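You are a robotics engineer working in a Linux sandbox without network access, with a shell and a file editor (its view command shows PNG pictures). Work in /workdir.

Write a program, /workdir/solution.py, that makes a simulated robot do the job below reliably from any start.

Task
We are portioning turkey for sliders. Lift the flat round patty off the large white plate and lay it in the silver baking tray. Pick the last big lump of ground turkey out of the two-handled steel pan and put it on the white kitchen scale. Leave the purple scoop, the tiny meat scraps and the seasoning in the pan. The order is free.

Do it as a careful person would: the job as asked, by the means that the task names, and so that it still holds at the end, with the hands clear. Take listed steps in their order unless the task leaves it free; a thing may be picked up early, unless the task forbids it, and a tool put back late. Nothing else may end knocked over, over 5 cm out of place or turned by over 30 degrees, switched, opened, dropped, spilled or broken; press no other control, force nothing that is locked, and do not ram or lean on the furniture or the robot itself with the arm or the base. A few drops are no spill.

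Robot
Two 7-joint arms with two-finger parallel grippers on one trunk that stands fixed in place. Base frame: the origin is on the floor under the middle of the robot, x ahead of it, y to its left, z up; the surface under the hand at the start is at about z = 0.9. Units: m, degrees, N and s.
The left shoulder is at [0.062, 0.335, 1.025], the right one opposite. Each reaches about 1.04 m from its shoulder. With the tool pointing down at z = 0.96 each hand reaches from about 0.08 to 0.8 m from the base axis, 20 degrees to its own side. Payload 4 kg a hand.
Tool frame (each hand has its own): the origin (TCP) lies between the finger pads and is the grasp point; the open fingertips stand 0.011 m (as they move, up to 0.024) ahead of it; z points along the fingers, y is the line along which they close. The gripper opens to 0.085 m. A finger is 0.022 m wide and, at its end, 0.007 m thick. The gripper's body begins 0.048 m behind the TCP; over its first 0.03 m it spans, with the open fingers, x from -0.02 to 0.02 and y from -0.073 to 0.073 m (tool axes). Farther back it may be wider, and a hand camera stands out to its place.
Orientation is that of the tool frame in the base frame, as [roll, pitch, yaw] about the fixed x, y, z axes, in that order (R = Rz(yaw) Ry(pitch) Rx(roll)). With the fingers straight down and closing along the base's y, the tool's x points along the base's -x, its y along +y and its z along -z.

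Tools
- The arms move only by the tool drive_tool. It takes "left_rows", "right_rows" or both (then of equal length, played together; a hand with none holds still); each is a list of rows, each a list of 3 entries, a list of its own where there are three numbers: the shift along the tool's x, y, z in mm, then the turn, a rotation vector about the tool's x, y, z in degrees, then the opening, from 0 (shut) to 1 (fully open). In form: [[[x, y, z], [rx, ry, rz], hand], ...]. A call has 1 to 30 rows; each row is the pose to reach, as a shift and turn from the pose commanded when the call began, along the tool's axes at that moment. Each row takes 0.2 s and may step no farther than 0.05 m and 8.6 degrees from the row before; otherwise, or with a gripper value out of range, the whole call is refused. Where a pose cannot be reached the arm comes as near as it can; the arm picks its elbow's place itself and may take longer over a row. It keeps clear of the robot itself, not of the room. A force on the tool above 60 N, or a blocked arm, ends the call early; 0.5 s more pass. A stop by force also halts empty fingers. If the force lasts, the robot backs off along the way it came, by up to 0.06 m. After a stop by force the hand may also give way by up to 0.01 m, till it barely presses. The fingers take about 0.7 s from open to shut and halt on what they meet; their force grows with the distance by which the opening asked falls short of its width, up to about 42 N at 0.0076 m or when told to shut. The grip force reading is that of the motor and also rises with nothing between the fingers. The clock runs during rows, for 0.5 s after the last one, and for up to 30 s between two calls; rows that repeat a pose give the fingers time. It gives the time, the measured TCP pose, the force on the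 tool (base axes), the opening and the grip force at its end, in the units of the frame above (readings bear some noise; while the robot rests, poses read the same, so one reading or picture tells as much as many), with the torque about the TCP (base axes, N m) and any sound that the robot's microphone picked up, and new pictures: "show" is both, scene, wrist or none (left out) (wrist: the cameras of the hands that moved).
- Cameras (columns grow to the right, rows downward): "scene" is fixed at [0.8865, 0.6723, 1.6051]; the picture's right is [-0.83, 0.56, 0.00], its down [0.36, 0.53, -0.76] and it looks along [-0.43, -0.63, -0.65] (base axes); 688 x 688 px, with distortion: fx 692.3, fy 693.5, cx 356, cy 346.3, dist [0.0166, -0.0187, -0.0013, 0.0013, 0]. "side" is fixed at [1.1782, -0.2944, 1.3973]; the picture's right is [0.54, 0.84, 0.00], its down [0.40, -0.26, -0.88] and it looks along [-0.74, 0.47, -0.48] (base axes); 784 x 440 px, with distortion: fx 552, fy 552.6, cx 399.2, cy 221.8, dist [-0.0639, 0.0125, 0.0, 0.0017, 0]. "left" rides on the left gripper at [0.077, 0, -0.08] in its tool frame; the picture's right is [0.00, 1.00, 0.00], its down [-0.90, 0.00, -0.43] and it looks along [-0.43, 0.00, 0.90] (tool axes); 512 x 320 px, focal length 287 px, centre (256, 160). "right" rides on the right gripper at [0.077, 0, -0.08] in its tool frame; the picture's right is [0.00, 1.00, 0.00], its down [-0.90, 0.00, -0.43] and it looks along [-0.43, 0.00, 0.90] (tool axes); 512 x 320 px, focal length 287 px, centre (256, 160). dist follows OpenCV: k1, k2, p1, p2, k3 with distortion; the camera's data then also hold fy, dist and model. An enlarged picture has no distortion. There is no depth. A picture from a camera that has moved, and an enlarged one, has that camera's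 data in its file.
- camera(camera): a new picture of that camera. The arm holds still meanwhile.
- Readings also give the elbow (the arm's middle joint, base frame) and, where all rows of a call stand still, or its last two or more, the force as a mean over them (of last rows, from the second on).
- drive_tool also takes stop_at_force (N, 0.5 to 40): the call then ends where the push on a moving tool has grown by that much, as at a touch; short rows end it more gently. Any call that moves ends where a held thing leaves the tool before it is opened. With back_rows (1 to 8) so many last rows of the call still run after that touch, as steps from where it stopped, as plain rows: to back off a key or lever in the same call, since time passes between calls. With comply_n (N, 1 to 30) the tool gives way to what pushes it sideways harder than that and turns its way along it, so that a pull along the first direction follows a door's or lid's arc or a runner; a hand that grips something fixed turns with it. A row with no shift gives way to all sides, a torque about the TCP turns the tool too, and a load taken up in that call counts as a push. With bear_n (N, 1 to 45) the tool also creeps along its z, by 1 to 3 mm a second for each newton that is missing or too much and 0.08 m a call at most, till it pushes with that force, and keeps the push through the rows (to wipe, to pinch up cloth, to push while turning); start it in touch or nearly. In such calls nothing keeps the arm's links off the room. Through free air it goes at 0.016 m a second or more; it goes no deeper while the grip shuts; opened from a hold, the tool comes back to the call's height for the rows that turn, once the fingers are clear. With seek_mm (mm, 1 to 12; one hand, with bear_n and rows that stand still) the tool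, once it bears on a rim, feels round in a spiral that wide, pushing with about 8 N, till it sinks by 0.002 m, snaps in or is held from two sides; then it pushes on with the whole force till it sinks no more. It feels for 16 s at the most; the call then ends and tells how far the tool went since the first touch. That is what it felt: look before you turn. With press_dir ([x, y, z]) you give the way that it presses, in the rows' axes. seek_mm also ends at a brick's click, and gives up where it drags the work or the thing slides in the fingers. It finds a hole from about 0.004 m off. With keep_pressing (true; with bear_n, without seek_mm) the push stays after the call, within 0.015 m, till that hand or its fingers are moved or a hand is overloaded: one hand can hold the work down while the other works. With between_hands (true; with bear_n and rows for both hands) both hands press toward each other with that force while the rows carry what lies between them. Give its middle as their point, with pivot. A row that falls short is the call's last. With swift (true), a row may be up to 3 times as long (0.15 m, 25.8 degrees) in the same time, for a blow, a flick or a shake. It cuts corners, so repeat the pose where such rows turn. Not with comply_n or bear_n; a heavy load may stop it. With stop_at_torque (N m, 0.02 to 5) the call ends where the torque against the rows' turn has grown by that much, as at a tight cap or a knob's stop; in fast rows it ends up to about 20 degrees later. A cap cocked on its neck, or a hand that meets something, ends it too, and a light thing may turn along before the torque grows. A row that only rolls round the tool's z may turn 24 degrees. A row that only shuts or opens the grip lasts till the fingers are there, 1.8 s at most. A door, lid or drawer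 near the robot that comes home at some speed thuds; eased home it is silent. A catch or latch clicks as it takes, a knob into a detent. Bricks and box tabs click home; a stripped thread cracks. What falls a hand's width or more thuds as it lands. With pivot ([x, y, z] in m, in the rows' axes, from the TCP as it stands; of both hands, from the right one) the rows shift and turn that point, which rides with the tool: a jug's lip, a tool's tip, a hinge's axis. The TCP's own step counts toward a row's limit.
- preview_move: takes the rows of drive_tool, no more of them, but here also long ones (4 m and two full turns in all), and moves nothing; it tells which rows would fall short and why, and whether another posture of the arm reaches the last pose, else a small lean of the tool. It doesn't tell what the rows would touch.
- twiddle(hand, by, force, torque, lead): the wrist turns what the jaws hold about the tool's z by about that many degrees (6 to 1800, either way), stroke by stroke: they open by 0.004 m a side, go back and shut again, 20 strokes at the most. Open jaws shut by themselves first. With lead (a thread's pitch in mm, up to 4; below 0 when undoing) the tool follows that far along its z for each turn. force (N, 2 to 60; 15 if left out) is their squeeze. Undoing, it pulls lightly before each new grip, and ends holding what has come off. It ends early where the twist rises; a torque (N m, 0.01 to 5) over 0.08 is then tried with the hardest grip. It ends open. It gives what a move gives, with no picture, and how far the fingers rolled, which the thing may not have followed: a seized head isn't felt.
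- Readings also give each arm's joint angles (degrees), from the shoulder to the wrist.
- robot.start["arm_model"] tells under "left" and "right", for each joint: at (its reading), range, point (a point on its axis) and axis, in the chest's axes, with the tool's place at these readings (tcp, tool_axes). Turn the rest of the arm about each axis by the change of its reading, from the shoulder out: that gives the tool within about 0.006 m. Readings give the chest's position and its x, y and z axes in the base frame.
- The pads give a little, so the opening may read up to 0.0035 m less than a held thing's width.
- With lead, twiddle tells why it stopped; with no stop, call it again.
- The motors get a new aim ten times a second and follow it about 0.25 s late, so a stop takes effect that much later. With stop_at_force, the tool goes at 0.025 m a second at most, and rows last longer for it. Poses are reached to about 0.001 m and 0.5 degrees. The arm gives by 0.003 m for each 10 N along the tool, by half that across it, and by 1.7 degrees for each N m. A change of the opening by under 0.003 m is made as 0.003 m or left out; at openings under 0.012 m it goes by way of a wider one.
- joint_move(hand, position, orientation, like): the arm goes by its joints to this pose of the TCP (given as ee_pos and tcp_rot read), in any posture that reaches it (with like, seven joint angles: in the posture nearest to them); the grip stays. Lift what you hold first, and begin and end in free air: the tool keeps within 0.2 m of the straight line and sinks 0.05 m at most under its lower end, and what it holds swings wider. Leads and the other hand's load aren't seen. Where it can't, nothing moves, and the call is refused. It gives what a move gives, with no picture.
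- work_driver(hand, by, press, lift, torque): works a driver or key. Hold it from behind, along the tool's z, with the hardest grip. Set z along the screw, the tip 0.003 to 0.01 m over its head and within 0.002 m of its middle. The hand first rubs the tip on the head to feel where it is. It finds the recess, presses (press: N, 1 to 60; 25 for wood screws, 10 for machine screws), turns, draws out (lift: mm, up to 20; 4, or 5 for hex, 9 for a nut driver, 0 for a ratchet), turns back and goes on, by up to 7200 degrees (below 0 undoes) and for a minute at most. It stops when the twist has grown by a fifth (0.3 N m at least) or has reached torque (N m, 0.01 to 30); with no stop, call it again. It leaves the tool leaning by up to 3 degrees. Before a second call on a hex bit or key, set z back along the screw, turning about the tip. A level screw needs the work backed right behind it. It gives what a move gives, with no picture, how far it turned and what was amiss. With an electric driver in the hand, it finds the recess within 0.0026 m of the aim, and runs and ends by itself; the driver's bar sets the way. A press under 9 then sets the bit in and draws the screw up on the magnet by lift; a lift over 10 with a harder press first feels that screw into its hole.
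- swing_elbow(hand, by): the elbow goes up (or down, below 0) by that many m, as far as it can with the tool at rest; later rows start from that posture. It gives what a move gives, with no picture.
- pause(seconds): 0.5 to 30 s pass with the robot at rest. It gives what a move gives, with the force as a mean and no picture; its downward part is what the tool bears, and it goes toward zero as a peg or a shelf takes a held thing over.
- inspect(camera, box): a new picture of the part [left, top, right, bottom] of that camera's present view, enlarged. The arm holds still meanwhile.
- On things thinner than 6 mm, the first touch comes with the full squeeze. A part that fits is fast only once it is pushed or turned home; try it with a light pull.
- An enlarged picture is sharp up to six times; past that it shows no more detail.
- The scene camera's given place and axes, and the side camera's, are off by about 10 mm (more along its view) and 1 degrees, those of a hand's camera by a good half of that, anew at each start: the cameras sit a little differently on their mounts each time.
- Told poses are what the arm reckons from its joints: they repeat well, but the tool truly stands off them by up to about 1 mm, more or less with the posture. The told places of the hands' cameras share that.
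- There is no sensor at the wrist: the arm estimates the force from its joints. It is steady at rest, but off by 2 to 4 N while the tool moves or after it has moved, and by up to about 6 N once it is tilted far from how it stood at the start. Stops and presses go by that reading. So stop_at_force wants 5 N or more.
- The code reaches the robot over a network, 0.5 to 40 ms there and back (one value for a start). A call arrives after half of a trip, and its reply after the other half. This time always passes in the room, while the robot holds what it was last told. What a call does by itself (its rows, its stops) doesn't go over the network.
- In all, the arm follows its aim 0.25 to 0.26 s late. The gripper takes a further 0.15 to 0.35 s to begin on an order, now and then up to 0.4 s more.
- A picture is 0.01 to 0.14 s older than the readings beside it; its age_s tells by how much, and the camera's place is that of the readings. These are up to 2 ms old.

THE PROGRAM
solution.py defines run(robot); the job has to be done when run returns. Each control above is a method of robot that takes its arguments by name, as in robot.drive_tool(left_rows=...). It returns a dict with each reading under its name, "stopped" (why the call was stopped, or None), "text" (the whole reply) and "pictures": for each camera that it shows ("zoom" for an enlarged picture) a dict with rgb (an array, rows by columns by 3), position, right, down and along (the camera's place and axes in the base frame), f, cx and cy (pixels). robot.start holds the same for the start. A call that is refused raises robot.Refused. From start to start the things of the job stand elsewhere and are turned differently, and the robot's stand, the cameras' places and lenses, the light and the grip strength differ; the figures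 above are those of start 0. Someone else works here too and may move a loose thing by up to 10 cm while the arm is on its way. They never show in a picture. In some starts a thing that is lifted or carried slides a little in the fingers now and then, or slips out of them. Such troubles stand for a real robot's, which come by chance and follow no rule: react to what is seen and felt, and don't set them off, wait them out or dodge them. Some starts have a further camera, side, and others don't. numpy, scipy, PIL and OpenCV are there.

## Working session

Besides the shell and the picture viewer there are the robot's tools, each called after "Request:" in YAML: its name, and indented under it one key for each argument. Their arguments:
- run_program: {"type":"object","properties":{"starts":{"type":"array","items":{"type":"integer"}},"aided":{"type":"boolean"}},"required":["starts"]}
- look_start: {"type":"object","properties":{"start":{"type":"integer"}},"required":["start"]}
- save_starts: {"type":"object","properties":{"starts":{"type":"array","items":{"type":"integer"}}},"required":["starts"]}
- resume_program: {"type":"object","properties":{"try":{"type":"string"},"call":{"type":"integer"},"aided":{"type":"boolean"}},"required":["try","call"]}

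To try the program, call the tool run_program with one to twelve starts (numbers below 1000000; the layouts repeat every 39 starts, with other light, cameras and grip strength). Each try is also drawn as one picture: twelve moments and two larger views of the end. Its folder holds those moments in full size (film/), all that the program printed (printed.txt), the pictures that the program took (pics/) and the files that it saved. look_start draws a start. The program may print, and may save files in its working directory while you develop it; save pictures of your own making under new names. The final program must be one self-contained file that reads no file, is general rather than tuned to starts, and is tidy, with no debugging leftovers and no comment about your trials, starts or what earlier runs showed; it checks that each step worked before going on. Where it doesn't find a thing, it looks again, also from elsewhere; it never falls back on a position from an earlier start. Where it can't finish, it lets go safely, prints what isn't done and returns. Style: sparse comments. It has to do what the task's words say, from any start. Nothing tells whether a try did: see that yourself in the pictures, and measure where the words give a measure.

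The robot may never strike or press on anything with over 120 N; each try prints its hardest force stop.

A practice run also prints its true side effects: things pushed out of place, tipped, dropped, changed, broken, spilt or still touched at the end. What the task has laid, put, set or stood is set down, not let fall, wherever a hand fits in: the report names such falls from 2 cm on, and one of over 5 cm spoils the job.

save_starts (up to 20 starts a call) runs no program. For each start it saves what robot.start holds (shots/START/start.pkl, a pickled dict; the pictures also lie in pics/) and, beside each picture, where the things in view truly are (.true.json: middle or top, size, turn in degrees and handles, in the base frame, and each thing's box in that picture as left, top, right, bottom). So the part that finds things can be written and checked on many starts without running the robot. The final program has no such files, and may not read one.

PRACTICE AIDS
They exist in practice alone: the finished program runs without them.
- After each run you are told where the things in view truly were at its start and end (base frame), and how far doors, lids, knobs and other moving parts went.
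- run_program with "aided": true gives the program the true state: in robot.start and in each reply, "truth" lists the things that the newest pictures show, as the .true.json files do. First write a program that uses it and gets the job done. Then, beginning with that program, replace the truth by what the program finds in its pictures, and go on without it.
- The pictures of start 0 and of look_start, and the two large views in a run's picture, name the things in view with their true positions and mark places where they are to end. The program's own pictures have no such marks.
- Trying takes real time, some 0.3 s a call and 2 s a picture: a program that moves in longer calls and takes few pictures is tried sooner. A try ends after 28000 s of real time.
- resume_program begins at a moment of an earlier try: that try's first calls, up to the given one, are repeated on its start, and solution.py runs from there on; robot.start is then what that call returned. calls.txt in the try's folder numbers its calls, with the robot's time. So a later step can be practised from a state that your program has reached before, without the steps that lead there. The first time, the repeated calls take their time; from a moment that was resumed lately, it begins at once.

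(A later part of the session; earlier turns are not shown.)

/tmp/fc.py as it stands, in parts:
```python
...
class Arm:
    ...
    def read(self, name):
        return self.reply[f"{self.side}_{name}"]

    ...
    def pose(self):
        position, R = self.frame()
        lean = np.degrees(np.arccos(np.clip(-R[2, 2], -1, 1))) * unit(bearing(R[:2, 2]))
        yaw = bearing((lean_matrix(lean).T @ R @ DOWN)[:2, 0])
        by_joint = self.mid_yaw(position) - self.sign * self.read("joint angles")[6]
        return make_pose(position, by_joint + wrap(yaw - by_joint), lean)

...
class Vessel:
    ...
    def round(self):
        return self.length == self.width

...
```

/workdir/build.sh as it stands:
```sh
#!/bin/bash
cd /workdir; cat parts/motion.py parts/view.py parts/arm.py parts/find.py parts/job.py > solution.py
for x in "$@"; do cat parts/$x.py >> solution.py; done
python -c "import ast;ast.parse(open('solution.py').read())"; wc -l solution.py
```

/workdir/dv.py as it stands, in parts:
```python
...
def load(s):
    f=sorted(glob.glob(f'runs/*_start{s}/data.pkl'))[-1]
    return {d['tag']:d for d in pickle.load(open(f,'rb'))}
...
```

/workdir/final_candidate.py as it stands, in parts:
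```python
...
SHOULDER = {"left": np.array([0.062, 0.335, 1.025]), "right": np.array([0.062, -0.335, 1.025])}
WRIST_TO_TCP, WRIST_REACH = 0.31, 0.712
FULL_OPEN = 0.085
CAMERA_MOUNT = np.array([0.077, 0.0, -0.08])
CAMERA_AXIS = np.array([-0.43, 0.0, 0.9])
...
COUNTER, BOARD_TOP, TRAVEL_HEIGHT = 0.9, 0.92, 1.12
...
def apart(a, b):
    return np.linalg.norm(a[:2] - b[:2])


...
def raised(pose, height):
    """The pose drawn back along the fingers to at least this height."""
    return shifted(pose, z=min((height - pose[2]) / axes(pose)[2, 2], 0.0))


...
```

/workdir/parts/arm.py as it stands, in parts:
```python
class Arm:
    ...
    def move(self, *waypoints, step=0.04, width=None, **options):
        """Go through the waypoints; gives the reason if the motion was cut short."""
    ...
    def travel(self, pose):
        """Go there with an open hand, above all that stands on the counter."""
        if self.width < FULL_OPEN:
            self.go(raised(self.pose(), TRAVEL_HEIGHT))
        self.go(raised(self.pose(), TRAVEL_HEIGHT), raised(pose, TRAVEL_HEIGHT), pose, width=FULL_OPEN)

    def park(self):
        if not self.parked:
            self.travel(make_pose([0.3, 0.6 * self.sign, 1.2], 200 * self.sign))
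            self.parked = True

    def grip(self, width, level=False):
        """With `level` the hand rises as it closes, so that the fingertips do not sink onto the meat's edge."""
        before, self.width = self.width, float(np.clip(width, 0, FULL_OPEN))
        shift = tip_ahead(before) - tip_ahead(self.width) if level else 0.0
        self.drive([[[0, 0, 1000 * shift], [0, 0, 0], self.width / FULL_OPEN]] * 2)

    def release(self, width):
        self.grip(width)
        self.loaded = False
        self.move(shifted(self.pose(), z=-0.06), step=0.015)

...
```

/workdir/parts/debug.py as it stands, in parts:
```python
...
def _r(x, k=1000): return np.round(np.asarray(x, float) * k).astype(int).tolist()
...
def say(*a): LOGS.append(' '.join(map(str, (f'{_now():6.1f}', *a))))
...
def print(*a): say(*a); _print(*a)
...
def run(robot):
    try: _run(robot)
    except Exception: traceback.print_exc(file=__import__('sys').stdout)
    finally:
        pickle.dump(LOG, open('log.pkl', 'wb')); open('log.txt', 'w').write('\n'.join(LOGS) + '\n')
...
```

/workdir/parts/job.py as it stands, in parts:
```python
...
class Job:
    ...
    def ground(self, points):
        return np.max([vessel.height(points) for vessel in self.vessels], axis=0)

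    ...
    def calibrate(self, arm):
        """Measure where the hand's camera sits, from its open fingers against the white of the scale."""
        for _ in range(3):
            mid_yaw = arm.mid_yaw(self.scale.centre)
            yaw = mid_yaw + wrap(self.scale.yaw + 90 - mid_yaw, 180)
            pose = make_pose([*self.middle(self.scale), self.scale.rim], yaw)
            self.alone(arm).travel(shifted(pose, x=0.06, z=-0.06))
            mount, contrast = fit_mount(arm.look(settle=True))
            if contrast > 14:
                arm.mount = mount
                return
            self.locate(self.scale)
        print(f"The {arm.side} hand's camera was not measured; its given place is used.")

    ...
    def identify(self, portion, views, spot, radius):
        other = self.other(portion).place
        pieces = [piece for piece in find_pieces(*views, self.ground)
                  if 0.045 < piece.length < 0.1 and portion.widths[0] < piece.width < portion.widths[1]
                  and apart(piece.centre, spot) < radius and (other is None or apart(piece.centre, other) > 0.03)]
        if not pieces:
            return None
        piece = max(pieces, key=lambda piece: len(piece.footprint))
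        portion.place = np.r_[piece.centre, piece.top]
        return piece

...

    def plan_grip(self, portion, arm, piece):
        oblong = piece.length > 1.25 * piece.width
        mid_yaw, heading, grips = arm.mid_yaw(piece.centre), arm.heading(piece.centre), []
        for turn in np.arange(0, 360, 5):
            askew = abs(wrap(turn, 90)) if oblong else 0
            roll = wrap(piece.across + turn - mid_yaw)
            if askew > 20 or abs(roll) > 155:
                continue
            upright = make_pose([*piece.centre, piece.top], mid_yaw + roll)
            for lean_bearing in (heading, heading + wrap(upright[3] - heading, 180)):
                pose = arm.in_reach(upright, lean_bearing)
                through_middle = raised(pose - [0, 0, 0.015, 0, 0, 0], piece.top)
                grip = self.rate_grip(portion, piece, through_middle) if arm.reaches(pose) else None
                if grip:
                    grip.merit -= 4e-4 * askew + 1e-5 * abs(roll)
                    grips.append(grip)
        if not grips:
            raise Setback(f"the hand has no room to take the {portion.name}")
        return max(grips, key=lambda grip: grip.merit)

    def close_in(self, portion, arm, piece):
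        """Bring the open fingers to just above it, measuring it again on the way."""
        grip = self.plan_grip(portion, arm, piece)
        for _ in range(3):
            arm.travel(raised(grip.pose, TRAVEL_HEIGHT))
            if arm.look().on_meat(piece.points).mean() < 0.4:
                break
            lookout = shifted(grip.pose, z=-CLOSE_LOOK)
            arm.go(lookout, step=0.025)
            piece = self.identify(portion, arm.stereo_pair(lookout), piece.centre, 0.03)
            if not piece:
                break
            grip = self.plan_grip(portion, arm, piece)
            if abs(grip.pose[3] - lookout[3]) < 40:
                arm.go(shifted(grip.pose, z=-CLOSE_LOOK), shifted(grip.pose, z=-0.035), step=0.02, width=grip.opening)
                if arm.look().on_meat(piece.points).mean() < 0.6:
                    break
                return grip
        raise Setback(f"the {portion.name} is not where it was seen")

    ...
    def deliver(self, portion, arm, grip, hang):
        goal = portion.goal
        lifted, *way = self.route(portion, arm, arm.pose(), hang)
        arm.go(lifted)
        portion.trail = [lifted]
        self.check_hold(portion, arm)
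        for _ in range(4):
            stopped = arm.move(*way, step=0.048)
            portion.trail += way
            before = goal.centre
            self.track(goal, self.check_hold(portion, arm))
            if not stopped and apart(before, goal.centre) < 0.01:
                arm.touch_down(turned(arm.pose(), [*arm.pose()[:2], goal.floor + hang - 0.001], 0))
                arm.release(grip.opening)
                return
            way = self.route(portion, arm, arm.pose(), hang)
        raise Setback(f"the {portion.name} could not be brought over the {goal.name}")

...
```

View /workdir/runs/036_start12190/film.png

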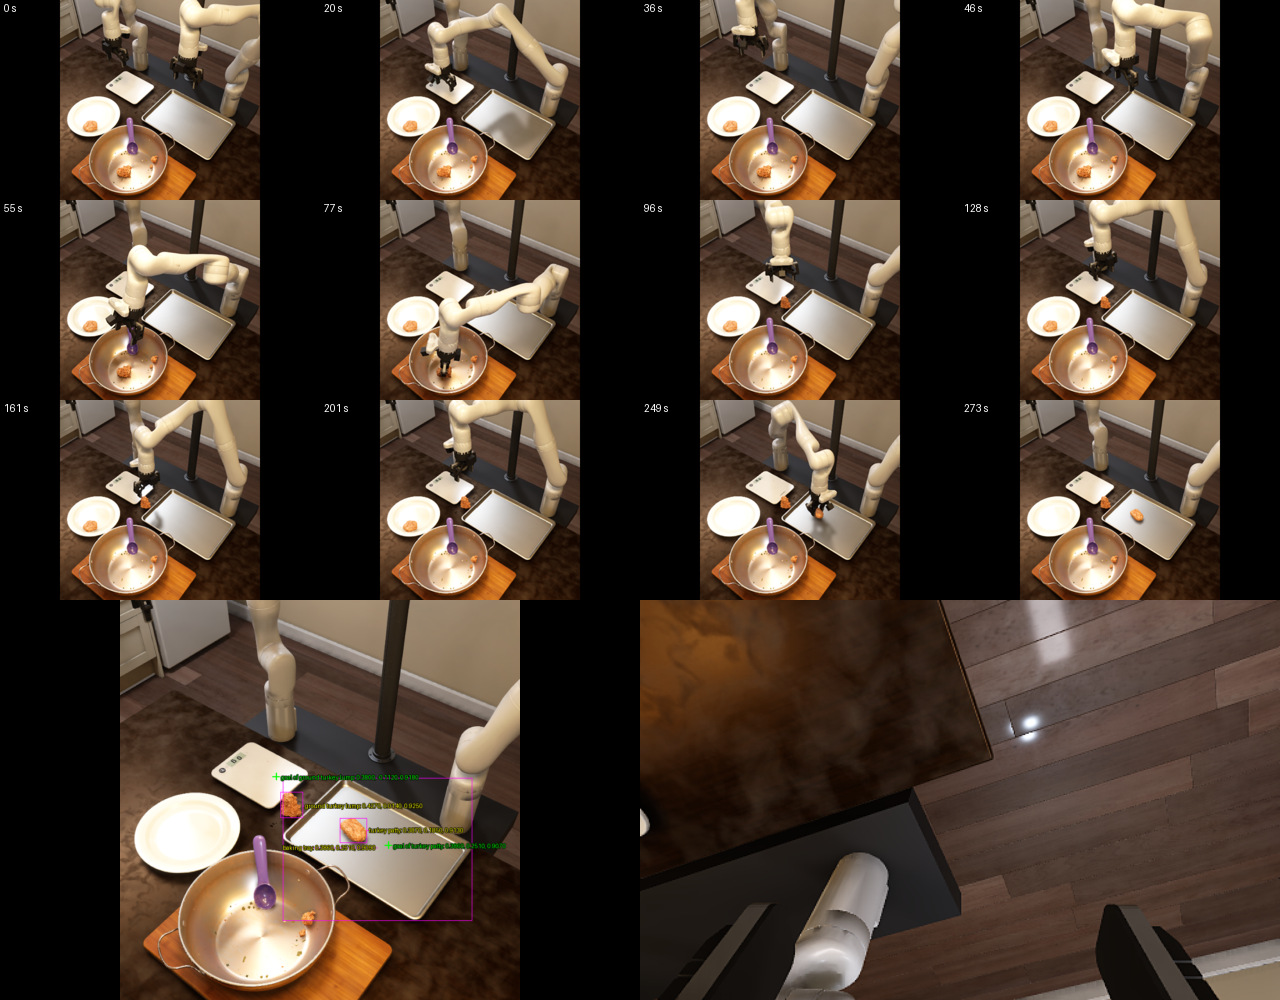

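```bash
cd /workdir && cat >> parts/debug.py <<'EOF'
_dr = Arm.drive
def _drive(self, rows, **k):
    import inspect
    o = _dr(self, rows, **k)
    if len(rows) > 4: say('    joints', self.side, _r(self.pose()[:3]), int(self.pose()[3]), np.round(self.read('joint angles')).astype(int).tolist(), 'elbow', _r(self.read('elbow')), [f.function for f in inspect.stack()[1:9] if f.function not in ('g', '_move', 'move', 'go')][:2])
    return o
Arm.drive = _drive
EOF
./build.sh debug; python - <<'EOF'
import pickle,glob
f=sorted(glob.glob('/workdir/shots/*/start.pkl'))[0]
s=pickle.load(open(f,'rb'))
import pprint
pprint.pprint(s['arm_model'],width=200)
for f in sorted(glob.glob('/workdir/shots/*/start.pkl'))[:45]:
    s=pickle.load(open(f,'rb'))
    print(f.split('/')[-2], s['left_joint angles'], s['right_joint angles'])
EOF
```

```text
887 solution.py
{'left': {'at': [21.6, 1.32, -8.74, 82.17, 0.21, 96.51, 149.7],
          'axis': [[0.0, 0.0, -1.0], [0.3682, 0.9297, 0.0], [0.0214, -0.0085, 0.9997], [0.5051, 0.863, -0.0035], [0.8577, -0.5015, 0.1136], [0.5048, 0.8633, 0.0002], [0.0002, 0.0001, -1.0]],
          'point': [[0.06, 0.33, -0.1284], [0.062, 0.335, 0.0], [0.0688, 0.3391, 0.2103], [0.0701, 0.3319, 0.4207], [0.2456, 0.2218, 0.4444], [0.3364, 0.1686, 0.4564], [0.3364, 0.1684, 0.289]],
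          'range': [[-175.0, 175.0], [-126.0, 126.0], [-175.0, 175.0], [2.0, 145.0], [-175.0, 175.0], [-117.0, 117.0], [-175.0, 175.0]],
          'slides': [False, False, False, False, False, False, False],
          'tcp': [0.3364, 0.1684, 0.1469],
          'tool_axes': [[-1.0, 0.0003, -0.0002], [0.0003, 1.0, 0.0001], [0.0002, 0.0001, -1.0]]},
 'right': {'at': [-1.19, 13.92, -32.48, 74.46, 7.27, 93.65, 149.82],
           'axis': [[0.0, 0.0, 1.0], [0.0208, 0.9998, 0.0], [-0.2404, 0.005, -0.9707], [-0.5036, 0.8543, 0.1291], [-0.8639, -0.4995, -0.0645], [-0.5007, 0.8656, 0.0029], [0.0007, -0.003, 1.0]],
           'point': [[0.06, -0.33, -0.1284],
                     [0.0599, -0.3354, 0.0],
                     [0.1103, -0.3428, 0.2042],
                     [0.1577, -0.3384, 0.4092],
                     [0.3346, -0.2288, 0.4235],
                     [0.426, -0.1758, 0.4303],
                     [0.4258, -0.1751, 0.2629]],
           'range': [[-175.0, 175.0], [-126.0, 126.0], [-175.0, 175.0], [2.0, 145.0], [-175.0, 175.0], [-117.0, 117.0], [-175.0, 175.0]],
           'slides': [False, False, False, False, False, False, False],
           'tcp': [0.4257, -0.1747, 0.1208],
           'tool_axes': [[-1.0, 0.0022, 0.0007], [0.0023, 1.0, 0.003], [-0.0007, 0.003, -1.0]]}}
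0 [21.6, 1.3, -8.7, 82.2, 0.2, 96.5, 149.7] [-1.2, 13.9, -32.5, 74.5, 7.3, 93.6, 149.8]
1 [26.1, 4.9, -7.9, 79.4, 0.7, 95.7, 146.1] [38.0, 10.2, -0.1, 76.6, -0.1, 93.1, 142.0]
10 [34.5, 5.8, 0.8, 74.1, -0.1, 100.1, 146.3] [32.2, 6.1, -2.0, 73.4, 0.2, 100.5, 145.8]
11 [-36.8, 25.4, -85.1, 83.2, 25.4, 94.0, 134.0] [33.0, 7.2, -2.9, 78.8, 0.4, 94.0, 144.2]
12 [28.6, 6.7, -6.9, 71.8, 0.9, 101.5, 144.7] [31.9, 0.8, 2.4, 79.2, 0.0, 100.0, 150.5]
13 [33.2, -0.5, 4.7, 79.2, 0.1, 101.3, 151.5] [15.8, 20.4, -22.5, 68.9, 7.7, 92.2, 143.2]
14 [4.1, 11.6, -22.6, 80.2, 4.4, 89.0, 153.7] [30.1, 3.9, -2.0, 74.5, 0.2, 101.5, 147.9]
15 [26.8, 8.2, -10.1, 67.0, 1.5, 105.0, 143.6] [31.7, 2.1, 0.8, 79.8, -0.1, 98.0, 149.1]
16 [20.0, 5.3, -15.0, 78.8, 1.4, 96.1, 145.2] [32.7, 7.5, -3.1, 73.8, 0.4, 98.7, 144.3]
17 [28.0, 8.4, -9.6, 70.6, 1.5, 101.1, 142.8] [-35.6, 14.3, -68.1, 80.3, 13.3, 94.2, 148.9]
18 [-46.1, 9.4, -70.1, 77.5, 8.9, 99.0, 157.6] [31.3, 11.8, -10.1, 72.6, 2.0, 95.7, 139.0]
19 [-25.5, 14.0, -57.4, 82.9, 11.7, 89.4, 148.7] [35.2, 8.0, -1.0, 77.3, 0.1, 94.8, 143.8]
2 [58.1, -2.6, 30.0, 73.3, 1.4, 108.9, 152.2] [37.2, 12.7, -2.5, 62.3, 0.6, 104.9, 140.6]
20 [32.7, 7.9, -3.0, 69.1, 0.4, 103.1, 144.5] [11.6, 6.0, -24.9, 80.3, 2.6, 94.3, 143.7]
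21 [-21.7, 12.6, -51.6, 83.0, 9.9, 89.2, 150.7] [27.6, 1.1, -2.1, 77.7, 0.0, 101.1, 150.2]
22 [28.7, -1.4, 1.0, 81.2, 0.0, 100.3, 152.4] [36.9, 10.0, -0.9, 77.2, 0.1, 92.9, 142.1]
23 [28.7, 1.6, -0.3, 71.1, 0.0, 107.4, 150.9] [7.1, 18.5, -30.4, 72.6, 9.3, 91.3, 144.0]
24 [134.0, -29.6, 76.5, 78.9, 30.1, 106.3, 129.8] [-2.9, 14.8, -36.3, 72.9, 8.7, 95.0, 148.1]
25 [28.7, 6.0, -6.0, 73.4, 0.6, 100.7, 145.3] [-25.5, 13.9, -57.3, 83.0, 11.7, 89.4, 148.9]
26 [28.8, 2.9, -1.9, 72.3, 0.1, 104.8, 149.3] [-7.5, 15.4, -41.7, 78.3, 10.2, 90.0, 146.8]
27 [29.0, 4.5, -3.9, 76.0, 0.2, 99.5, 147.1] [32.9, 5.0, -0.1, 73.9, 0.0, 101.1, 147.0]
28 [26.5, -1.1, -1.4, 82.3, 0.0, 98.8, 152.1] [34.7, 8.3, -1.8, 76.6, 0.2, 95.2, 143.5]
29 [21.5, 0.6, -8.0, 81.2, 0.1, 98.2, 150.5] [34.8, 6.3, 0.3, 75.5, 0.0, 98.2, 145.6]
3 [37.8, -0.3, 8.9, 79.9, 0.0, 100.3, 151.2] [34.6, 10.2, -3.0, 66.0, 0.6, 103.8, 142.6]
30 [-26.2, 13.5, -57.5, 83.2, 11.4, 89.3, 149.5] [38.1, 12.7, -2.2, 68.7, 0.5, 98.6, 139.8]
31 [-15.8, 15.5, -50.4, 80.1, 11.8, 89.9, 146.5] [29.3, 1.8, -0.8, 77.6, 0.0, 100.7, 149.6]
32 [32.5, 4.6, -0.3, 75.5, 0.1, 100.0, 147.3] [32.7, 3.0, 1.3, 78.3, -0.1, 98.7, 148.5]
33 [-15.5, 3.7, -30.6, 81.1, 1.9, 95.6, 165.1] [35.5, 7.9, -0.2, 73.2, 0.0, 98.9, 144.2]
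34 [-0.3, 16.8, -35.9, 75.9, 9.7, 90.6, 145.5] [-9.7, 15.2, -43.7, 79.0, 10.4, 89.9, 147.1]
35 [-2.2, 13.4, -32.8, 75.6, 7.2, 93.1, 150.4] [-39.6, 21.9, -83.7, 80.6, 22.0, 96.4, 138.9]
36 [11.8, 4.8, -23.0, 80.9, 1.9, 94.7, 145.4] [36.2, 8.8, -0.7, 77.2, 0.1, 94.0, 143.0]
37 [27.5, 3.2, -3.9, 73.9, 0.2, 102.9, 148.6] [0.5, 17.2, -36.0, 75.2, 10.0, 90.7, 145.0]
38 [50.8, -2.7, 22.5, 79.3, 1.1, 103.1, 151.9] [35.3, 9.5, -1.2, 65.5, 0.2, 105.0, 143.5]
4 [-2.0, 15.9, -36.4, 76.9, 9.3, 90.1, 146.7] [1.3, 15.8, -32.6, 76.4, 8.4, 90.2, 147.1]
5 [-28.2, 12.6, -57.7, 84.1, 10.6, 89.1, 151.0] [32.3, 12.7, -9.4, 65.7, 2.1, 101.8, 138.8]
6 [-3.5, 9.5, -27.9, 78.2, 4.5, 93.5, 156.2] [35.9, 9.1, -1.1, 70.9, 0.2, 99.8, 143.0]
7 [31.5, 2.4, 0.5, 79.7, 0.0, 98.0, 148.9] [13.1, 5.4, -22.6, 81.2, 2.2, 93.8, 144.7]
8 [83.1, -6.2, 49.8, 77.4, 5.0, 106.5, 148.0] [36.1, 9.6, -1.2, 71.2, 0.2, 99.2, 142.7]
9 [39.5, 3.5, 8.0, 78.9, -0.5, 97.7, 148.4] [35.4, 7.3, -0.1, 80.0, 0.0, 92.5, 144.4]
```

Request:
run_program:
  starts: [12190,3046,7110,1014,2030,4062]
  aided: true

```text
start 12190: the program ran to its end; ended at 225 s after 177 calls; force stops 0; side effects: none; picture: runs/037_start12190/film.png
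truly, at the start (base frame, m): turkey patty middle [0.695, -0.102, 0.915]; baking tray middle [0.386, 0.251, 0.909], turned 90.0 degrees; ground turkey lump middle [0.783, 0.197, 0.936]; kitchen scale pan top [0.38, -0.112, 0.918], turned 0.0 degrees; kitchen scale tare button middle [0.435, -0.216, 0.919], slid to -0.0 (shut 0.0, open 0.002); kitchen scale middle [0.38, -0.13, 0.909], turned 0.0 degrees; white patty plate middle [0.64, -0.134, 0.912], turned -90.0 degrees; purple portion scoop middle [0.654, 0.127, 0.984], turned 45.0 degrees; ground turkey scrap middle [0.665, 0.256, 0.935]; ground turkey scrap middle [0.694, 0.263, 0.923]; steel mixing pan middle [0.751, 0.2, 0.969], turned -90.0 degrees; parsley leaf middle [0.722, 0.124, 0.92], turned -90.0 degrees; parsley leaf middle [0.732, 0.287, 0.92], turned -90.0 degrees; bamboo chopping board middle [0.756, 0.221, 0.908], turned -90.0 degrees
truly, at the end (base frame, m): turkey patty middle [0.386, 0.184, 0.913]; baking tray middle [0.386, 0.251, 0.909], turned 90.0 degrees; ground turkey lump middle [0.408, -0.127, 0.928]; kitchen scale pan top [0.38, -0.112, 0.918], turned 0.0 degrees
truly, parts that move: kitchen scale tare button slides from 0 (shut) to 2 (open) mm: -0 at the start, -0 to -0 on the way, -0 at the end
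Done: lump to the scale.
Done: patty to the tray.

start 3046: the program ran to its end; ended at 173 s after 133 calls; force stops 0; side effects: none; picture: runs/037_start3046/film.png
truly, at the start (base frame, m): turkey patty middle [0.695, -0.152, 0.915]; baking tray middle [0.348, 0.174, 0.909], turned 93.0 degrees; ground turkey lump middle [0.783, 0.147, 0.936]; kitchen scale pan top [0.38, -0.162, 0.918], turned 0.0 degrees; kitchen scale middle [0.38, -0.18, 0.909], turned 0.0 degrees; kitchen scale tare button middle [0.435, -0.266, 0.919], slid to -0.0 (shut 0.0, open 0.002); white patty plate middle [0.64, -0.184, 0.912], turned -90.0 degrees; purple portion scoop middle [0.654, 0.077, 0.984], turned 45.0 degrees; ground turkey scrap middle [0.665, 0.206, 0.935]; parsley leaf middle [0.682, 0.181, 0.92], turned -90.0 degrees; ground turkey scrap middle [0.694, 0.213, 0.923]; steel mixing pan middle [0.751, 0.15, 0.969], turned -90.0 degrees; parsley leaf middle [0.732, 0.237, 0.92], turned -90.0 degrees; parsley leaf middle [0.722, 0.074, 0.92], turned -90.0 degrees; bamboo chopping board middle [0.756, 0.171, 0.908], turned -90.0 degrees
truly, at the end (base frame, m): turkey patty middle [0.354, 0.104, 0.913]; baking tray middle [0.348, 0.174, 0.909], turned 93.0 degrees; ground turkey lump middle [0.384, -0.159, 0.935]; kitchen scale pan top [0.38, -0.162, 0.918], turned 0.0 degrees
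truly, parts that move: kitchen scale tare button slides from 0 (shut) to 2 (open) mm: -0 at the start, -0 to -0 on the way, -0 at the end
Done: lump to the scale.
Done: patty to the tray.

start 7110: the program ran to its end; ended at 170 s after 133 calls; force stops 0; side effects: none; picture: runs/037_start7110/film.png
truly, at the start (base frame, m): turkey patty middle [0.695, -0.202, 0.915]; baking tray middle [0.395, 0.165, 0.909], turned 90.0 degrees; ground turkey lump middle [0.783, 0.097, 0.936]; kitchen scale pan top [0.38, -0.212, 0.918], turned 0.0 degrees; kitchen scale middle [0.38, -0.23, 0.909], turned 0.0 degrees; kitchen scale tare button middle [0.435, -0.316, 0.919], slid to -0.0 (shut 0.0, open 0.002); purple portion scoop middle [0.654, 0.027, 0.984], turned 45.0 degrees; ground turkey scrap middle [0.665, 0.156, 0.935]; parsley leaf middle [0.682, 0.131, 0.92], turned -90.0 degrees; white patty plate middle [0.64, -0.234, 0.912], turned -90.0 degrees; ground turkey scrap middle [0.694, 0.163, 0.923]; steel mixing pan middle [0.751, 0.1, 0.969], turned -90.0 degrees; parsley leaf middle [0.732, 0.187, 0.92], turned -90.0 degrees; parsley leaf middle [0.722, 0.024, 0.92], turned -90.0 degrees; bamboo chopping board middle [0.756, 0.121, 0.908], turned -90.0 degrees; parsley leaf middle [0.809, 0.106, 0.92], turned -90.0 degrees
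truly, at the end (base frame, m): turkey patty middle [0.39, 0.095, 0.913]; baking tray middle [0.395, 0.165, 0.909], turned 90.0 degrees; ground turkey lump middle [0.388, -0.218, 0.935]; kitchen scale pan top [0.38, -0.212, 0.918], turned 0.0 degrees; kitchen scale tare button middle [0.435, -0.316, 0.919], slid to -0.0 (shut 0.0, open 0.002)
truly, parts that move: kitchen scale tare button slides from 0 (shut) to 2 (open) mm: -0 at the start, -0 to -0 on the way, -0 at the end
Done: lump to the scale.
Done: patty to the tray.

start 1014: the program ran to its end; ended at 168 s after 135 calls; force stops 0; side effects: none; picture: runs/037_start1014/film.png
truly, at the start (base frame, m): turkey patty middle [0.745, -0.102, 0.915]; baking tray middle [0.441, 0.227, 0.909], turned -89.0 degrees; ground turkey lump middle [0.833, 0.197, 0.936]; kitchen scale pan top [0.43, -0.112, 0.918], turned 0.0 degrees; kitchen scale middle [0.43, -0.13, 0.909], turned 0.0 degrees; kitchen scale tare button middle [0.485, -0.216, 0.919], slid to -0.0 (shut 0.0, open 0.002); purple portion scoop middle [0.704, 0.127, 0.984], turned 45.0 degrees; ground turkey scrap middle [0.715, 0.256, 0.935]; parsley leaf middle [0.732, 0.231, 0.92], turned -90.0 degrees; ground turkey scrap middle [0.744, 0.263, 0.923]; white patty plate middle [0.69, -0.134, 0.912], turned -90.0 degrees; parsley leaf middle [0.772, 0.124, 0.92], turned -90.0 degrees; steel mixing pan middle [0.801, 0.2, 0.969], turned -90.0 degrees; onion bit middle [0.77, 0.27, 0.921], turned -90.0 degrees; parsley leaf middle [0.782, 0.287, 0.92], turned -90.0 degrees
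truly, at the end (base frame, m): turkey patty middle [0.444, 0.163, 0.913]; baking tray middle [0.441, 0.227, 0.909], turned -89.0 degrees; ground turkey lump middle [0.446, -0.116, 0.934]; kitchen scale pan top [0.43, -0.112, 0.918], turned 0.0 degrees
truly, parts that move: kitchen scale tare button slides from 0 (shut) to 2 (open) mm: -0 at the start, -0 to -0 on the way, -0 at the end
Done: lump to the scale.
Done: patty to the tray.

start 2030: the program ran to its end; ended at 178 s after 134 calls; force stops 0; side effects: none; picture: runs/037_start2030/film.png
truly, at the start (base frame, m): turkey patty middle [0.695, -0.102, 0.915]; baking tray middle [0.4, 0.311, 0.909], turned -94.0 degrees; ground turkey lump middle [0.783, 0.197, 0.936]; kitchen scale pan top [0.38, -0.112, 0.918], turned 0.0 degrees; kitchen scale middle [0.38, -0.13, 0.909], turned 0.0 degrees; kitchen scale tare button middle [0.435, -0.216, 0.919], slid to -0.0 (shut 0.0, open 0.002); purple portion scoop middle [0.654, 0.127, 0.984], turned 45.0 degrees; white patty plate middle [0.64, -0.134, 0.912], turned -90.0 degrees; ground turkey scrap middle [0.665, 0.256, 0.935]
truly, at the end (base frame, m): turkey patty middle [0.392, 0.246, 0.913]; baking tray middle [0.4, 0.311, 0.909], turned -94.0 degrees; ground turkey lump middle [0.385, -0.11, 0.935]; kitchen scale pan top [0.38, -0.112, 0.918], turned 0.0 degrees
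truly, parts that move: kitchen scale tare button slides from 0 (shut) to 2 (open) mm: -0 at the start, -0 to -0 on the way, -0 at the end
Done: lump to the scale.
Done: patty to the tray.

start 4062: the program ran to its end; ended at 166 s after 132 calls; force stops 0; side effects: none; picture: runs/037_start4062/film.png
truly, at the start (base frame, m): turkey patty middle [0.695, -0.152, 0.915]; baking tray middle [0.388, 0.24, 0.909], turned -95.0 degrees; ground turkey lump middle [0.783, 0.147, 0.936]; kitchen scale pan top [0.38, -0.162, 0.918], turned 0.0 degrees; kitchen scale middle [0.38, -0.18, 0.909], turned 0.0 degrees; kitchen scale tare button middle [0.435, -0.266, 0.919], slid to -0.0 (shut 0.0, open 0.002); purple portion scoop middle [0.654, 0.077, 0.984], turned 45.0 degrees; white patty plate middle [0.64, -0.184, 0.912], turned -90.0 degrees; ground turkey scrap middle [0.665, 0.206, 0.935]; ground turkey scrap middle [0.694, 0.213, 0.923]
truly, at the end (base frame, m): turkey patty middle [0.378, 0.17, 0.913]; baking tray middle [0.388, 0.24, 0.909], turned -95.0 degrees; ground turkey lump middle [0.368, -0.164, 0.935]; kitchen scale pan top [0.38, -0.162, 0.918], turned 0.0 degrees
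truly, parts that move: kitchen scale tare button slides from 0 (shut) to 2 (open) mm: -0 at the start, -0 to -0 on the way, -0 at the end
Done: lump to the scale.
Done: patty to the tray.
```

```bash
cd /workdir && for s in 12190 3046 7110; do echo == $s; grep -E "joints|SHORT" runs/037_start$s/log.txt | cut -c1-170; done
```

```text
== 12190
   6.3     joints left [300, 600, 1200] 200 [77, -13, 112, 72, 12, 103, 18] elbow [54, 419, 1436] ['travel', 'park']
  11.1     joints right [489, -110, 1216] -152 [25, 28, -4, 38, 2, 114, 0] elbow [239, -251, 1397] ['travel', 'locate']
  15.4     joints right [300, -600, 1199] -199 [-25, 7, 29, 71, -4, 102, 33] elbow [109, -360, 1442] ['travel', 'park']
  20.3     joints left [434, -110, 975] 180 [78, 52, 71, 64, -48, 92, -20] elbow [140, 2, 1276] ['travel', 'calibrate']
  26.8     joints left [303, 600, 1203] 199 [96, -9, 140, 70, 6, 103, 26] elbow [82, 387, 1441] ['travel', 'park']
  30.8     joints right [432, -112, 977] -180 [23, 21, -10, 94, 4, 65, -34] elbow [201, -277, 1418] ['travel', 'calibrate']
  34.9     joints right [488, -104, 1216] -151 [22, 29, -14, 37, 7, 115, -3] elbow [249, -259, 1394] ['travel', 'locate']
  37.5     joints right [645, -162, 1239] -163 [12, 31, -11, 33, 7, 95, -2] elbow [273, -290, 1385] ['travel', 'locate']
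  42.0     joints right [301, -600, 1202] -199 [-37, 7, 13, 70, -1, 103, 30] elbow [101, -368, 1442] ['travel', 'park']
  45.8     joints left [500, 186, 1216] 161 [171, -30, 122, 46, 28, 115, -14] elbow [266, 347, 1392] ['travel', 'locate']
  48.0     joints left [670, 200, 1324] 167 [169, -30, 122, 34, 38, 90, -10] elbow [263, 353, 1393] ['travel', 'locate']
  49.9     joints left [743, 223, 1128] 169 [173, -47, 127, 33, 42, 90, -9] elbow [366, 351, 1313] ['travel', 'seek']
  57.0     joints left [747, 208, 1120] 129 [173, -54, 103, 31, 64, 96, 25] elbow [395, 358, 1279] ['travel', 'close_in']
  67.4     joints left [782, 200, 953] 125 [174, -68, 102, 33, 71, 90, 27] elbow [448, 355, 1186] ['grasp', 'serve']
  83.1     joints left [432, -12, 989] 94 [175, -48, 92, 94, 57, 77, -3] elbow [370, 345, 1310] ['deliver', 'serve']
  83.1 SHORT left 113 stopped None from [0.75, 0.206, 1.099, 125.93, 17.03, -3.21] way [[0.556, 0.246, 1.1, 125.848, 11.95, -2.138], [0.413, 0.161, 0.971, 117.066, 11.484
left joints allow a turn about the tool's z of: [180.0, -170.0]
  85.5     joints left [433, -12, 951] 94 [175, -53, 92, 98, 63, 76, -7] elbow [394, 345, 1281] ['touch_down', 'deliver']
  89.5     joints left [423, -4, 1008] 94 [174, -49, 87, 94, 57, 81, -4] elbow [371, 354, 1308] ['release', '_release']
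  94.5     joints left [301, 601, 1202] 199 [74, -29, 81, 71, 30, 111, -3] elbow [18, 522, 1397] ['travel', 'park']
  99.2     joints right [460, 35, 1122] -139 [32, 36, -27, 46, 16, 101, -10] elbow [270, -207, 1368] ['travel', 'seek']
 108.8     joints right [300, -599, 1200] -199 [-38, 7, 13, 71, -2, 102, 30] elbow [98, -366, 1442] ['travel', 'park']
 113.6     joints left [443, 3, 1120] 86 [63, 30, 45, 59, -21, 99, 68] elbow [165, 141, 1386] ['travel', 'close_in']
 115.4     joints left [443, 6, 996] 87 [66, 32, 44, 79, -22, 77, 72] elbow [160, 123, 1378] ['close_in', 'serve']
 123.9     joints left [444, 1, 920] 84 [65, 37, 42, 87, -26, 66, 77] elbow [174, 100, 1358] ['touch_down', 'feel_ground']
 127.0     joints left [444, 1, 923] 84 [65, 37, 41, 86, -26, 67, 77] elbow [174, 102, 1359] ['touch_down', 'feel_ground']
 141.4     joints left [382, -115, 943] 70 [74, 40, 37, 74, -24, 74, 72] elbow [145, 68, 1343] ['touch_down', 'deliver']
 144.4     joints left [382, -115, 1003] 70 [73, 38, 38, 67, -22, 82, 71] elbow [142, 83, 1355] ['release', '_release']
 149.9     joints left [301, 600, 1200] 200 [73, -22, 91, 71, 23, 107, 5] elbow [27, 482, 1416] ['travel', 'park']
 154.0     joints right [367, -63, 1119] -95 [16, 16, -35, 78, 9, 89, 35] elbow [167, -307, 1431] ['travel', 'seek']
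 161.3     joints right [654, -110, 1124] -161 [16, 44, -16, 29, 12, 100, -5] elbow [340, -255, 1330] ['travel', 'seek']
 168.3     joints right [695, -103, 997] -147 [16, 55, -16, 29, 14, 93, 8] elbow [392, -242, 1268] ['close_in', 'serve']
 176.9     joints right [695, -102, 919] -149 [15, 59, -18, 35, 15, 87, 5] elbow [410, -242, 1241] ['touch_down', 'feel_ground']
 179.7     joints right [695, -102, 924] -149 [15, 59, -18, 34, 15, 88, 5] elbow [410, -241, 1242] ['touch_down', 'feel_ground']
 190.7     joints right [386, 184, 944] -112 [46, 48, -28, 57, 21, 79, -2] elbow [279, -110, 1309] ['deliver', 'serve']
 195.3     joints right [384, 183, 985] -112 [47, 46, -28, 52, 20, 84, -1] elbow [272, -115, 1318] ['release', '_release']
 202.1     joints right [300, -600, 1201] -199 [-26, 7, 28, 71, -4, 102, 33] elbow [106, -359, 1442] ['travel', 'park']
 205.9     joints left [441, 181, 1118] 154 [152, -25, 104, 80, 25, 93, -19] elbow [219, 401, 1408] ['travel', 'seek']
 213.8     joints left [299, 601, 1201] 200 [90, -9, 132, 71, 7, 103, 24] elbow [76, 391, 1441] ['travel', 'park']
 217.2     joints right [442, -77, 1120] -148 [24, 21, -14, 67, 5, 93, -6] elbow [200, -272, 1417] ['travel', 'seek']
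 225.3     joints right [300, -600, 1203] -199 [-28, 7, 25, 70, -3, 103, 32] elbow [107, -362, 1442] ['travel', 'park']
== 3046
   6.3     joints left [300, 600, 1200] 200 [-59, 8, -12, 70, 2, 102, 26] elbow [85, 382, 1442] ['travel', 'park']
  11.2     joints right [474, -124, 1216] -152 [24, 24, -5, 44, 2, 112, -1] elbow [218, -266, 1409] ['travel', 'locate']
  14.6     joints right [299, -601, 1200] -200 [-26, 8, 29, 71, -4, 103, 33] elbow [110, -361, 1441] ['travel', 'park']
  19.9     joints left [436, -166, 976] 179 [39, 53, -44, 46, 34, 90, -68] elbow [325, 127, 1281] ['travel', 'calibrate']
  27.6     joints left [298, 599, 1200] 200 [-60, 8, -14, 70, 2, 103, 26] elbow [83, 381, 1442] ['travel', 'park']
  31.4     joints right [442, -165, 974] -180 [18, 19, -7, 97, 3, 64, -26] elbow [193, -292, 1422] ['travel', 'calibrate']
  35.9     joints right [470, -124, 1215] -152 [21, 24, -12, 46, 5, 111, -2] elbow [218, -276, 1411] ['travel', 'locate']
  38.1     joints right [640, -177, 1239] -164 [12, 32, -8, 29, 5, 100, -1] elbow [282, -288, 1380] ['travel', 'locate']
  42.1     joints right [297, -598, 1200] -199 [-36, 6, 16, 72, -2, 102, 31] elbow [97, -364, 1443] ['travel', 'park']
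  46.0     joints left [438, 124, 1214] 150 [4, 24, -47, 52, 19, 111, -13] elbow [225, 324, 1412] ['travel', 'locate']
  48.5     joints left [662, 176, 1327] 165 [1, 29, -42, 29, 29, 91, -8] elbow [263, 334, 1393] ['travel', 'locate']
  50.5     joints left [741, 174, 1126] 165 [4, 47, -38, 30, 32, 88, -7] elbow [364, 318, 1315] ['travel', 'seek']
  56.5     joints left [740, 157, 1120] 129 [4, 48, -44, 29, 37, 89, 27] elbow [372, 313, 1307] ['travel', 'close_in']
  66.3     joints left [782, 146, 953] 122 [5, 62, -42, 31, 38, 80, 32] elbow [428, 305, 1228] ['grasp', 'serve']
  79.5     joints left [381, -160, 985] 80 [28, 41, -55, 77, 40, 66, 16] elbow [306, 210, 1345] ['deliver', 'serve']
  81.8     joints left [382, -159, 952] 80 [28, 42, -53, 81, 41, 60, 14] elbow [312, 206, 1339] ['touch_down', 'deliver']
  84.9     joints left [374, -146, 1009] 80 [26, 38, -56, 78, 37, 67, 17] elbow [291, 226, 1361] ['release', '_release']
  91.1     joints left [300, 598, 1202] 199 [-58, 8, -11, 70, 2, 103, 27] elbow [85, 379, 1442] ['travel', 'park']
  95.0     joints right [420, -118, 1119] -151 [13, 16, -24, 76, 6, 90, -8] elbow [171, -310, 1430] ['travel', 'seek']
 101.7     joints right [663, -158, 1126] -165 [12, 43, -15, 29, 11, 100, -5] elbow [342, -275, 1332] ['travel', 'seek']
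 110.3     joints right [698, -151, 995] -152 [12, 55, -15, 29, 12, 95, 9] elbow [398, -264, 1267] ['close_in', 'serve']
 119.1     joints right [696, -151, 921] -149 [11, 57, -17, 39, 14, 85, 9] elbow [407, -271, 1256] ['touch_down', 'feel_ground']
 123.2     joints right [696, -150, 924] -150 [11, 57, -17, 38, 14, 86, 9] elbow [407, -269, 1255] ['touch_down', 'feel_ground']
 135.9     joints right [355, 107, 949] -110 [39, 38, -30, 77, 18, 71, 0] elbow [261, -175, 1361] ['deliver', 'serve']
 137.9     joints right [356, 107, 927] -110 [39, 39, -29, 79, 19, 68, 0] elbow [266, -169, 1355] ['touch_down', 'deliver']
 141.7     joints right [354, 108, 987] -110 [40, 36, -30, 72, 17, 76, 2] elbow [251, -180, 1368] ['release', '_release']
 148.0     joints right [302, -599, 1202] -199 [-26, 7, 27, 71, -3, 102, 32] elbow [107, -360, 1442] ['travel', 'park']
 151.4     joints left [408, 90, 1120] 142 [2, 22, -50, 74, 16, 92, -12] elbow [210, 333, 1418] ['travel', 'seek']
 160.4     joints left [300, 599, 1203] 200 [-55, 8, -9, 70, 1, 102, 27] elbow [86, 377, 1442] ['travel', 'park']
 164.3     joints right [422, -115, 1122] -151 [20, 15, -14, 75, 4, 90, -5] elbow [165, -297, 1431] ['travel', 'seek']
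 173.2     joints right [301, -600, 1200] -199 [-28, 8, 25, 70, -3, 103, 32] elbow [108, -363, 1442] ['travel', 'park']
== 7110
   6.3     joints left [299, 601, 1200] 200 [-35, 7, 17, 71, -2, 102, 31] elbow [101, 366, 1442] ['travel', 'park']
  11.1     joints right [468, -160, 1216] -156 [5, 23, -34, 49, 14, 111, -9] elbow [223, -322, 1413] ['travel', 'locate']
  15.0     joints right [302, -599, 1202] -199 [-50, 8, -3, 70, 0, 102, 28] elbow [90, -375, 1442] ['travel', 'park']
  20.7     joints left [441, -220, 976] 179 [49, 56, -26, 32, 22, 92, -62] elbow [294, 71, 1260] ['travel', 'calibrate']
  27.8     joints left [302, 600, 1200] 199 [-34, 8, 17, 70, -2, 103, 31] elbow [104, 367, 1442] ['travel', 'park']
  31.9     joints right [448, -220, 978] -180 [-8, 20, -32, 98, 12, 65, -27] elbow [199, -357, 1421] ['travel', 'calibrate']
  36.0     joints right [467, -160, 1216] -157 [3, 24, -38, 49, 15, 111, -10] elbow [226, -327, 1412] ['travel', 'locate']
  38.0     joints right [635, -211, 1239] -167 [1, 33, -34, 30, 23, 102, -7] elbow [289, -332, 1378] ['travel', 'locate']
  42.4     joints right [300, -598, 1198] -199 [-63, 8, -17, 70, 2, 102, 26] elbow [80, -382, 1442] ['travel', 'park']
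  46.3     joints left [482, 143, 1214] 155 [16, 25, -18, 45, 9, 112, -4] elbow [230, 289, 1408] ['travel', 'locate']
  49.6     joints left [658, 143, 1325] 161 [11, 27, -16, 29, 10, 89, -2] elbow [248, 298, 1400] ['travel', 'locate']
  51.7     joints left [736, 127, 1126] 161 [12, 44, -14, 32, 10, 83, -1] elbow [343, 273, 1331] ['travel', 'seek']
  59.0     joints left [734, 114, 1119] 128 [13, 46, -17, 30, 14, 85, 29] elbow [352, 268, 1321] ['travel', 'close_in']
  68.0     joints left [778, 93, 953] 131 [14, 58, -18, 33, 16, 74, 25] elbow [409, 251, 1247] ['grasp', 'serve']
  81.8     joints left [386, -216, 987] 91 [43, 40, -32, 69, 24, 61, 14] elbow [259, 155, 1352] ['deliver', 'serve']
  84.1     joints left [386, -216, 951] 91 [43, 41, -31, 73, 25, 56, 13] elbow [265, 149, 1345] ['touch_down', 'deliver']
  87.2     joints left [378, -202, 1008] 91 [42, 36, -32, 70, 23, 62, 15] elbow [248, 171, 1366] ['release', '_release']
  93.0     joints left [300, 600, 1201] 199 [-28, 7, 25, 71, -3, 103, 32] elbow [107, 362, 1442] ['travel', 'park']
  96.1     joints right [428, -180, 1117] -160 [-13, 18, -50, 79, 14, 90, -16] elbow [178, -366, 1427] ['travel', 'seek']
 102.8     joints right [668, -213, 1126] -170 [2, 45, -38, 29, 29, 103, -10] elbow [357, -327, 1323] ['travel', 'seek']
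 111.0     joints right [696, -204, 994] -148 [2, 57, -39, 32, 32, 97, 10] elbow [409, -325, 1260] ['close_in', 'serve']
 119.6     joints right [697, -200, 920] -147 [-1, 59, -40, 43, 33, 86, 8] elbow [417, -341, 1247] ['touch_down', 'feel_ground']
 122.5     joints right [698, -200, 925] -146 [0, 58, -40, 43, 33, 86, 8] elbow [415, -339, 1250] ['touch_down', 'feel_ground']
 134.3     joints right [390, 98, 946] -105 [27, 45, -51, 73, 35, 77, -3] elbow [327, -201, 1324] ['deliver', 'serve']
 136.0     joints right [391, 98, 926] -106 [27, 46, -50, 76, 36, 74, -4] elbow [332, -200, 1319] ['touch_down', 'deliver']
 139.6     joints right [391, 98, 986] -106 [28, 43, -51, 69, 33, 82, -1] elbow [315, -205, 1336] ['release', '_release']
 145.8     joints right [300, -598, 1200] -200 [-57, 8, -10, 70, 1, 102, 27] elbow [85, -378, 1442] ['travel', 'park']
 149.9     joints left [444, 85, 1121] 144 [22, 21, -16, 68, 6, 92, -1] elbow [198, 280, 1419] ['travel', 'seek']
 158.3     joints left [298, 601, 1200] 200 [-26, 7, 28, 71, -4, 103, 33] elbow [108, 361, 1442] ['travel', 'park']
 162.0     joints right [434, -184, 1121] -160 [-10, 16, -43, 78, 11, 90, -13] elbow [171, -357, 1430] ['travel', 'seek']
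 170.5     joints right [300, -600, 1199] -200 [-56, 8, -9, 70, 1, 102, 27] elbow [86, -378, 1442] ['travel', 'park']
```

```bash
cd /workdir && python - <<'EOF'
import re
def sub(path, old, new):
    s=open(path).read(); assert s.count(old)==1, (path, old, s.count(old)); open(path,'w').write(s.replace(old,new))
import subprocess
print(subprocess.run("grep -n 'CELL = \\|def park\\|def identify\\|def plan_grip\\|def close_in\\|def deliver' parts/{motion,view,arm,find,job}.py",shell=True,executable='bash',capture_output=True,text=True).stdout)
sub('parts/motion.py','WRIST_TO_TCP, WRIST_REACH = 0.31, 0.712\n','WRIST_TO_TCP, WRIST_REACH = 0.31, 0.712\nPARKED_JOINTS = [-45.0, 8.0, 5.0, 70.0, 0.0, 102.0, 29.0]\n')
sub('parts/arm.py','''200 * self.sign))
            self.parked = True
''','''200 * self.sign))
            if abs(self.read("joint angles")[0] - PARKED_JOINTS[0]) > 45:
                self.unwind()
            self.parked = True

    def unwind(self):
        """Turn the shoulder back, so that it does not meet its end stop when the hand crosses the counter."""
        try:
            self.reply = self.robot.joint_move(hand=self.side, position=self.read("ee_pos"),
                                               orientation=self.read("tcp_rot"), like=PARKED_JOINTS)
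        except self.robot.Refused as refusal:
            print(f"The {self.side} arm keeps its posture: {refusal}.")
''')
sub('parts/job.py','''                  if 0.045 < piece.length < 0.1 and portion.widths[0] < piece.width < portion.widths[1]
''','''                  if 0.045 < max(piece.length, piece.top - self.ground(piece.centre)) < 0.1
                  and portion.widths[0] < piece.width < portion.widths[1]
''')
sub('parts/job.py','''    def plan_grip(self, portion, arm, piece):
''','''    def plan_grip(self, portion, arm, piece, near_yaw=None):
''')
sub('parts/job.py','''            if askew > 20 or abs(roll) > 155:
''','''            if askew > 20 or abs(roll) > 155 or (near_yaw is not None and abs(mid_yaw + roll - near_yaw) >= 40):
''')
sub('parts/job.py','''        for _ in range(3):
            arm.travel(raised(grip.pose, TRAVEL_HEIGHT))
''','''        for committed in (False, True):
            arm.travel(raised(grip.pose, TRAVEL_HEIGHT))
''')
sub('parts/job.py','''            grip = self.plan_grip(portion, arm, piece)
            if abs(grip.pose[3] - lookout[3]) < 40:
''','''            grip = self.plan_grip(portion, arm, piece, lookout[3] if committed else None)
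            if abs(grip.pose[3] - lookout[3]) < 40:
''')
sub('parts/job.py','''            stopped = arm.move(*way, step=0.048)
''','''            arm.move(*way, step=0.048)
''')
sub('parts/job.py','''            if not stopped and apart(before, goal.centre) < 0.01:
''','''            if apart(arm.pose(), way[-1]) < 0.01 and apart(before, goal.centre) < 0.01:
''')
EOF
cat >> parts/debug.py <<'EOF'
_uw = Arm.unwind
def _unwind(self):
    b = np.round(self.read('joint angles')).astype(int).tolist(); _uw(self)
    say('unwind', self.side, b, '->', np.round(self.read('joint angles')).astype(int).tolist(), _r(self.pose()[:3]), self.reply['stopped'])
Arm.unwind = _unwind
EOF
./build.sh debug; diff <(cat parts/motion.py parts/view.py parts/arm.py parts/find.py parts/job.py) final_candidate.py
```

```text
parts/motion.py:18:CELL = 0.003
parts/arm.py:90:    def park(self):
parts/job.py:136:    def identify(self, portion, views, spot, radius):
parts/job.py:194:    def plan_grip(self, portion, arm, piece):
parts/job.py:214:    def close_in(self, portion, arm, piece):
parts/job.py:304:    def deliver(self, portion, arm, grip, hang):

904 solution.py
11d10
< PARKED_JOINTS = [-45.0, 8.0, 5.0, 70.0, 0.0, 102.0, 29.0]
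304,305d302
<             if abs(self.read("joint angles")[0] - PARKED_JOINTS[0]) > 45:
<                 self.unwind()
308,315d304
<     def unwind(self):
<         """Turn the shoulder back, so that it does not meet its end stop when the hand crosses the counter."""
<         try:
<             self.reply = self.robot.joint_move(hand=self.side, position=self.read("ee_pos"),
<                                                orientation=self.read("tcp_rot"), like=PARKED_JOINTS)
<         except self.robot.Refused as refusal:
<             print(f"The {self.side} arm keeps its posture: {refusal}.")
< 
593,594c582
<                   if 0.045 < max(piece.length, piece.top - self.ground(piece.centre)) < 0.1
<                   and portion.widths[0] < piece.width < portion.widths[1]
---
>                   if 0.045 < piece.length < 0.1 and portion.widths[0] < piece.width < portion.widths[1]
649c637
<     def plan_grip(self, portion, arm, piece, near_yaw=None):
---
>     def plan_grip(self, portion, arm, piece):
655c643
<             if askew > 20 or abs(roll) > 155 or (near_yaw is not None and abs(mid_yaw + roll - near_yaw) >= 40):
---
>             if askew > 20 or abs(roll) > 155:
672c660
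<         for committed in (False, True):
---
>         for _ in range(3):
681c669
<             grip = self.plan_grip(portion, arm, piece, lookout[3] if committed else None)
---
>             grip = self.plan_grip(portion, arm, piece)
766c754
<             arm.move(*way, step=0.048)
---
>             stopped = arm.move(*way, step=0.048)
770c758
<             if apart(arm.pose(), way[-1]) < 0.01 and apart(before, goal.centre) < 0.01:
---
>             if not stopped and apart(before, goal.centre) < 0.01:
```

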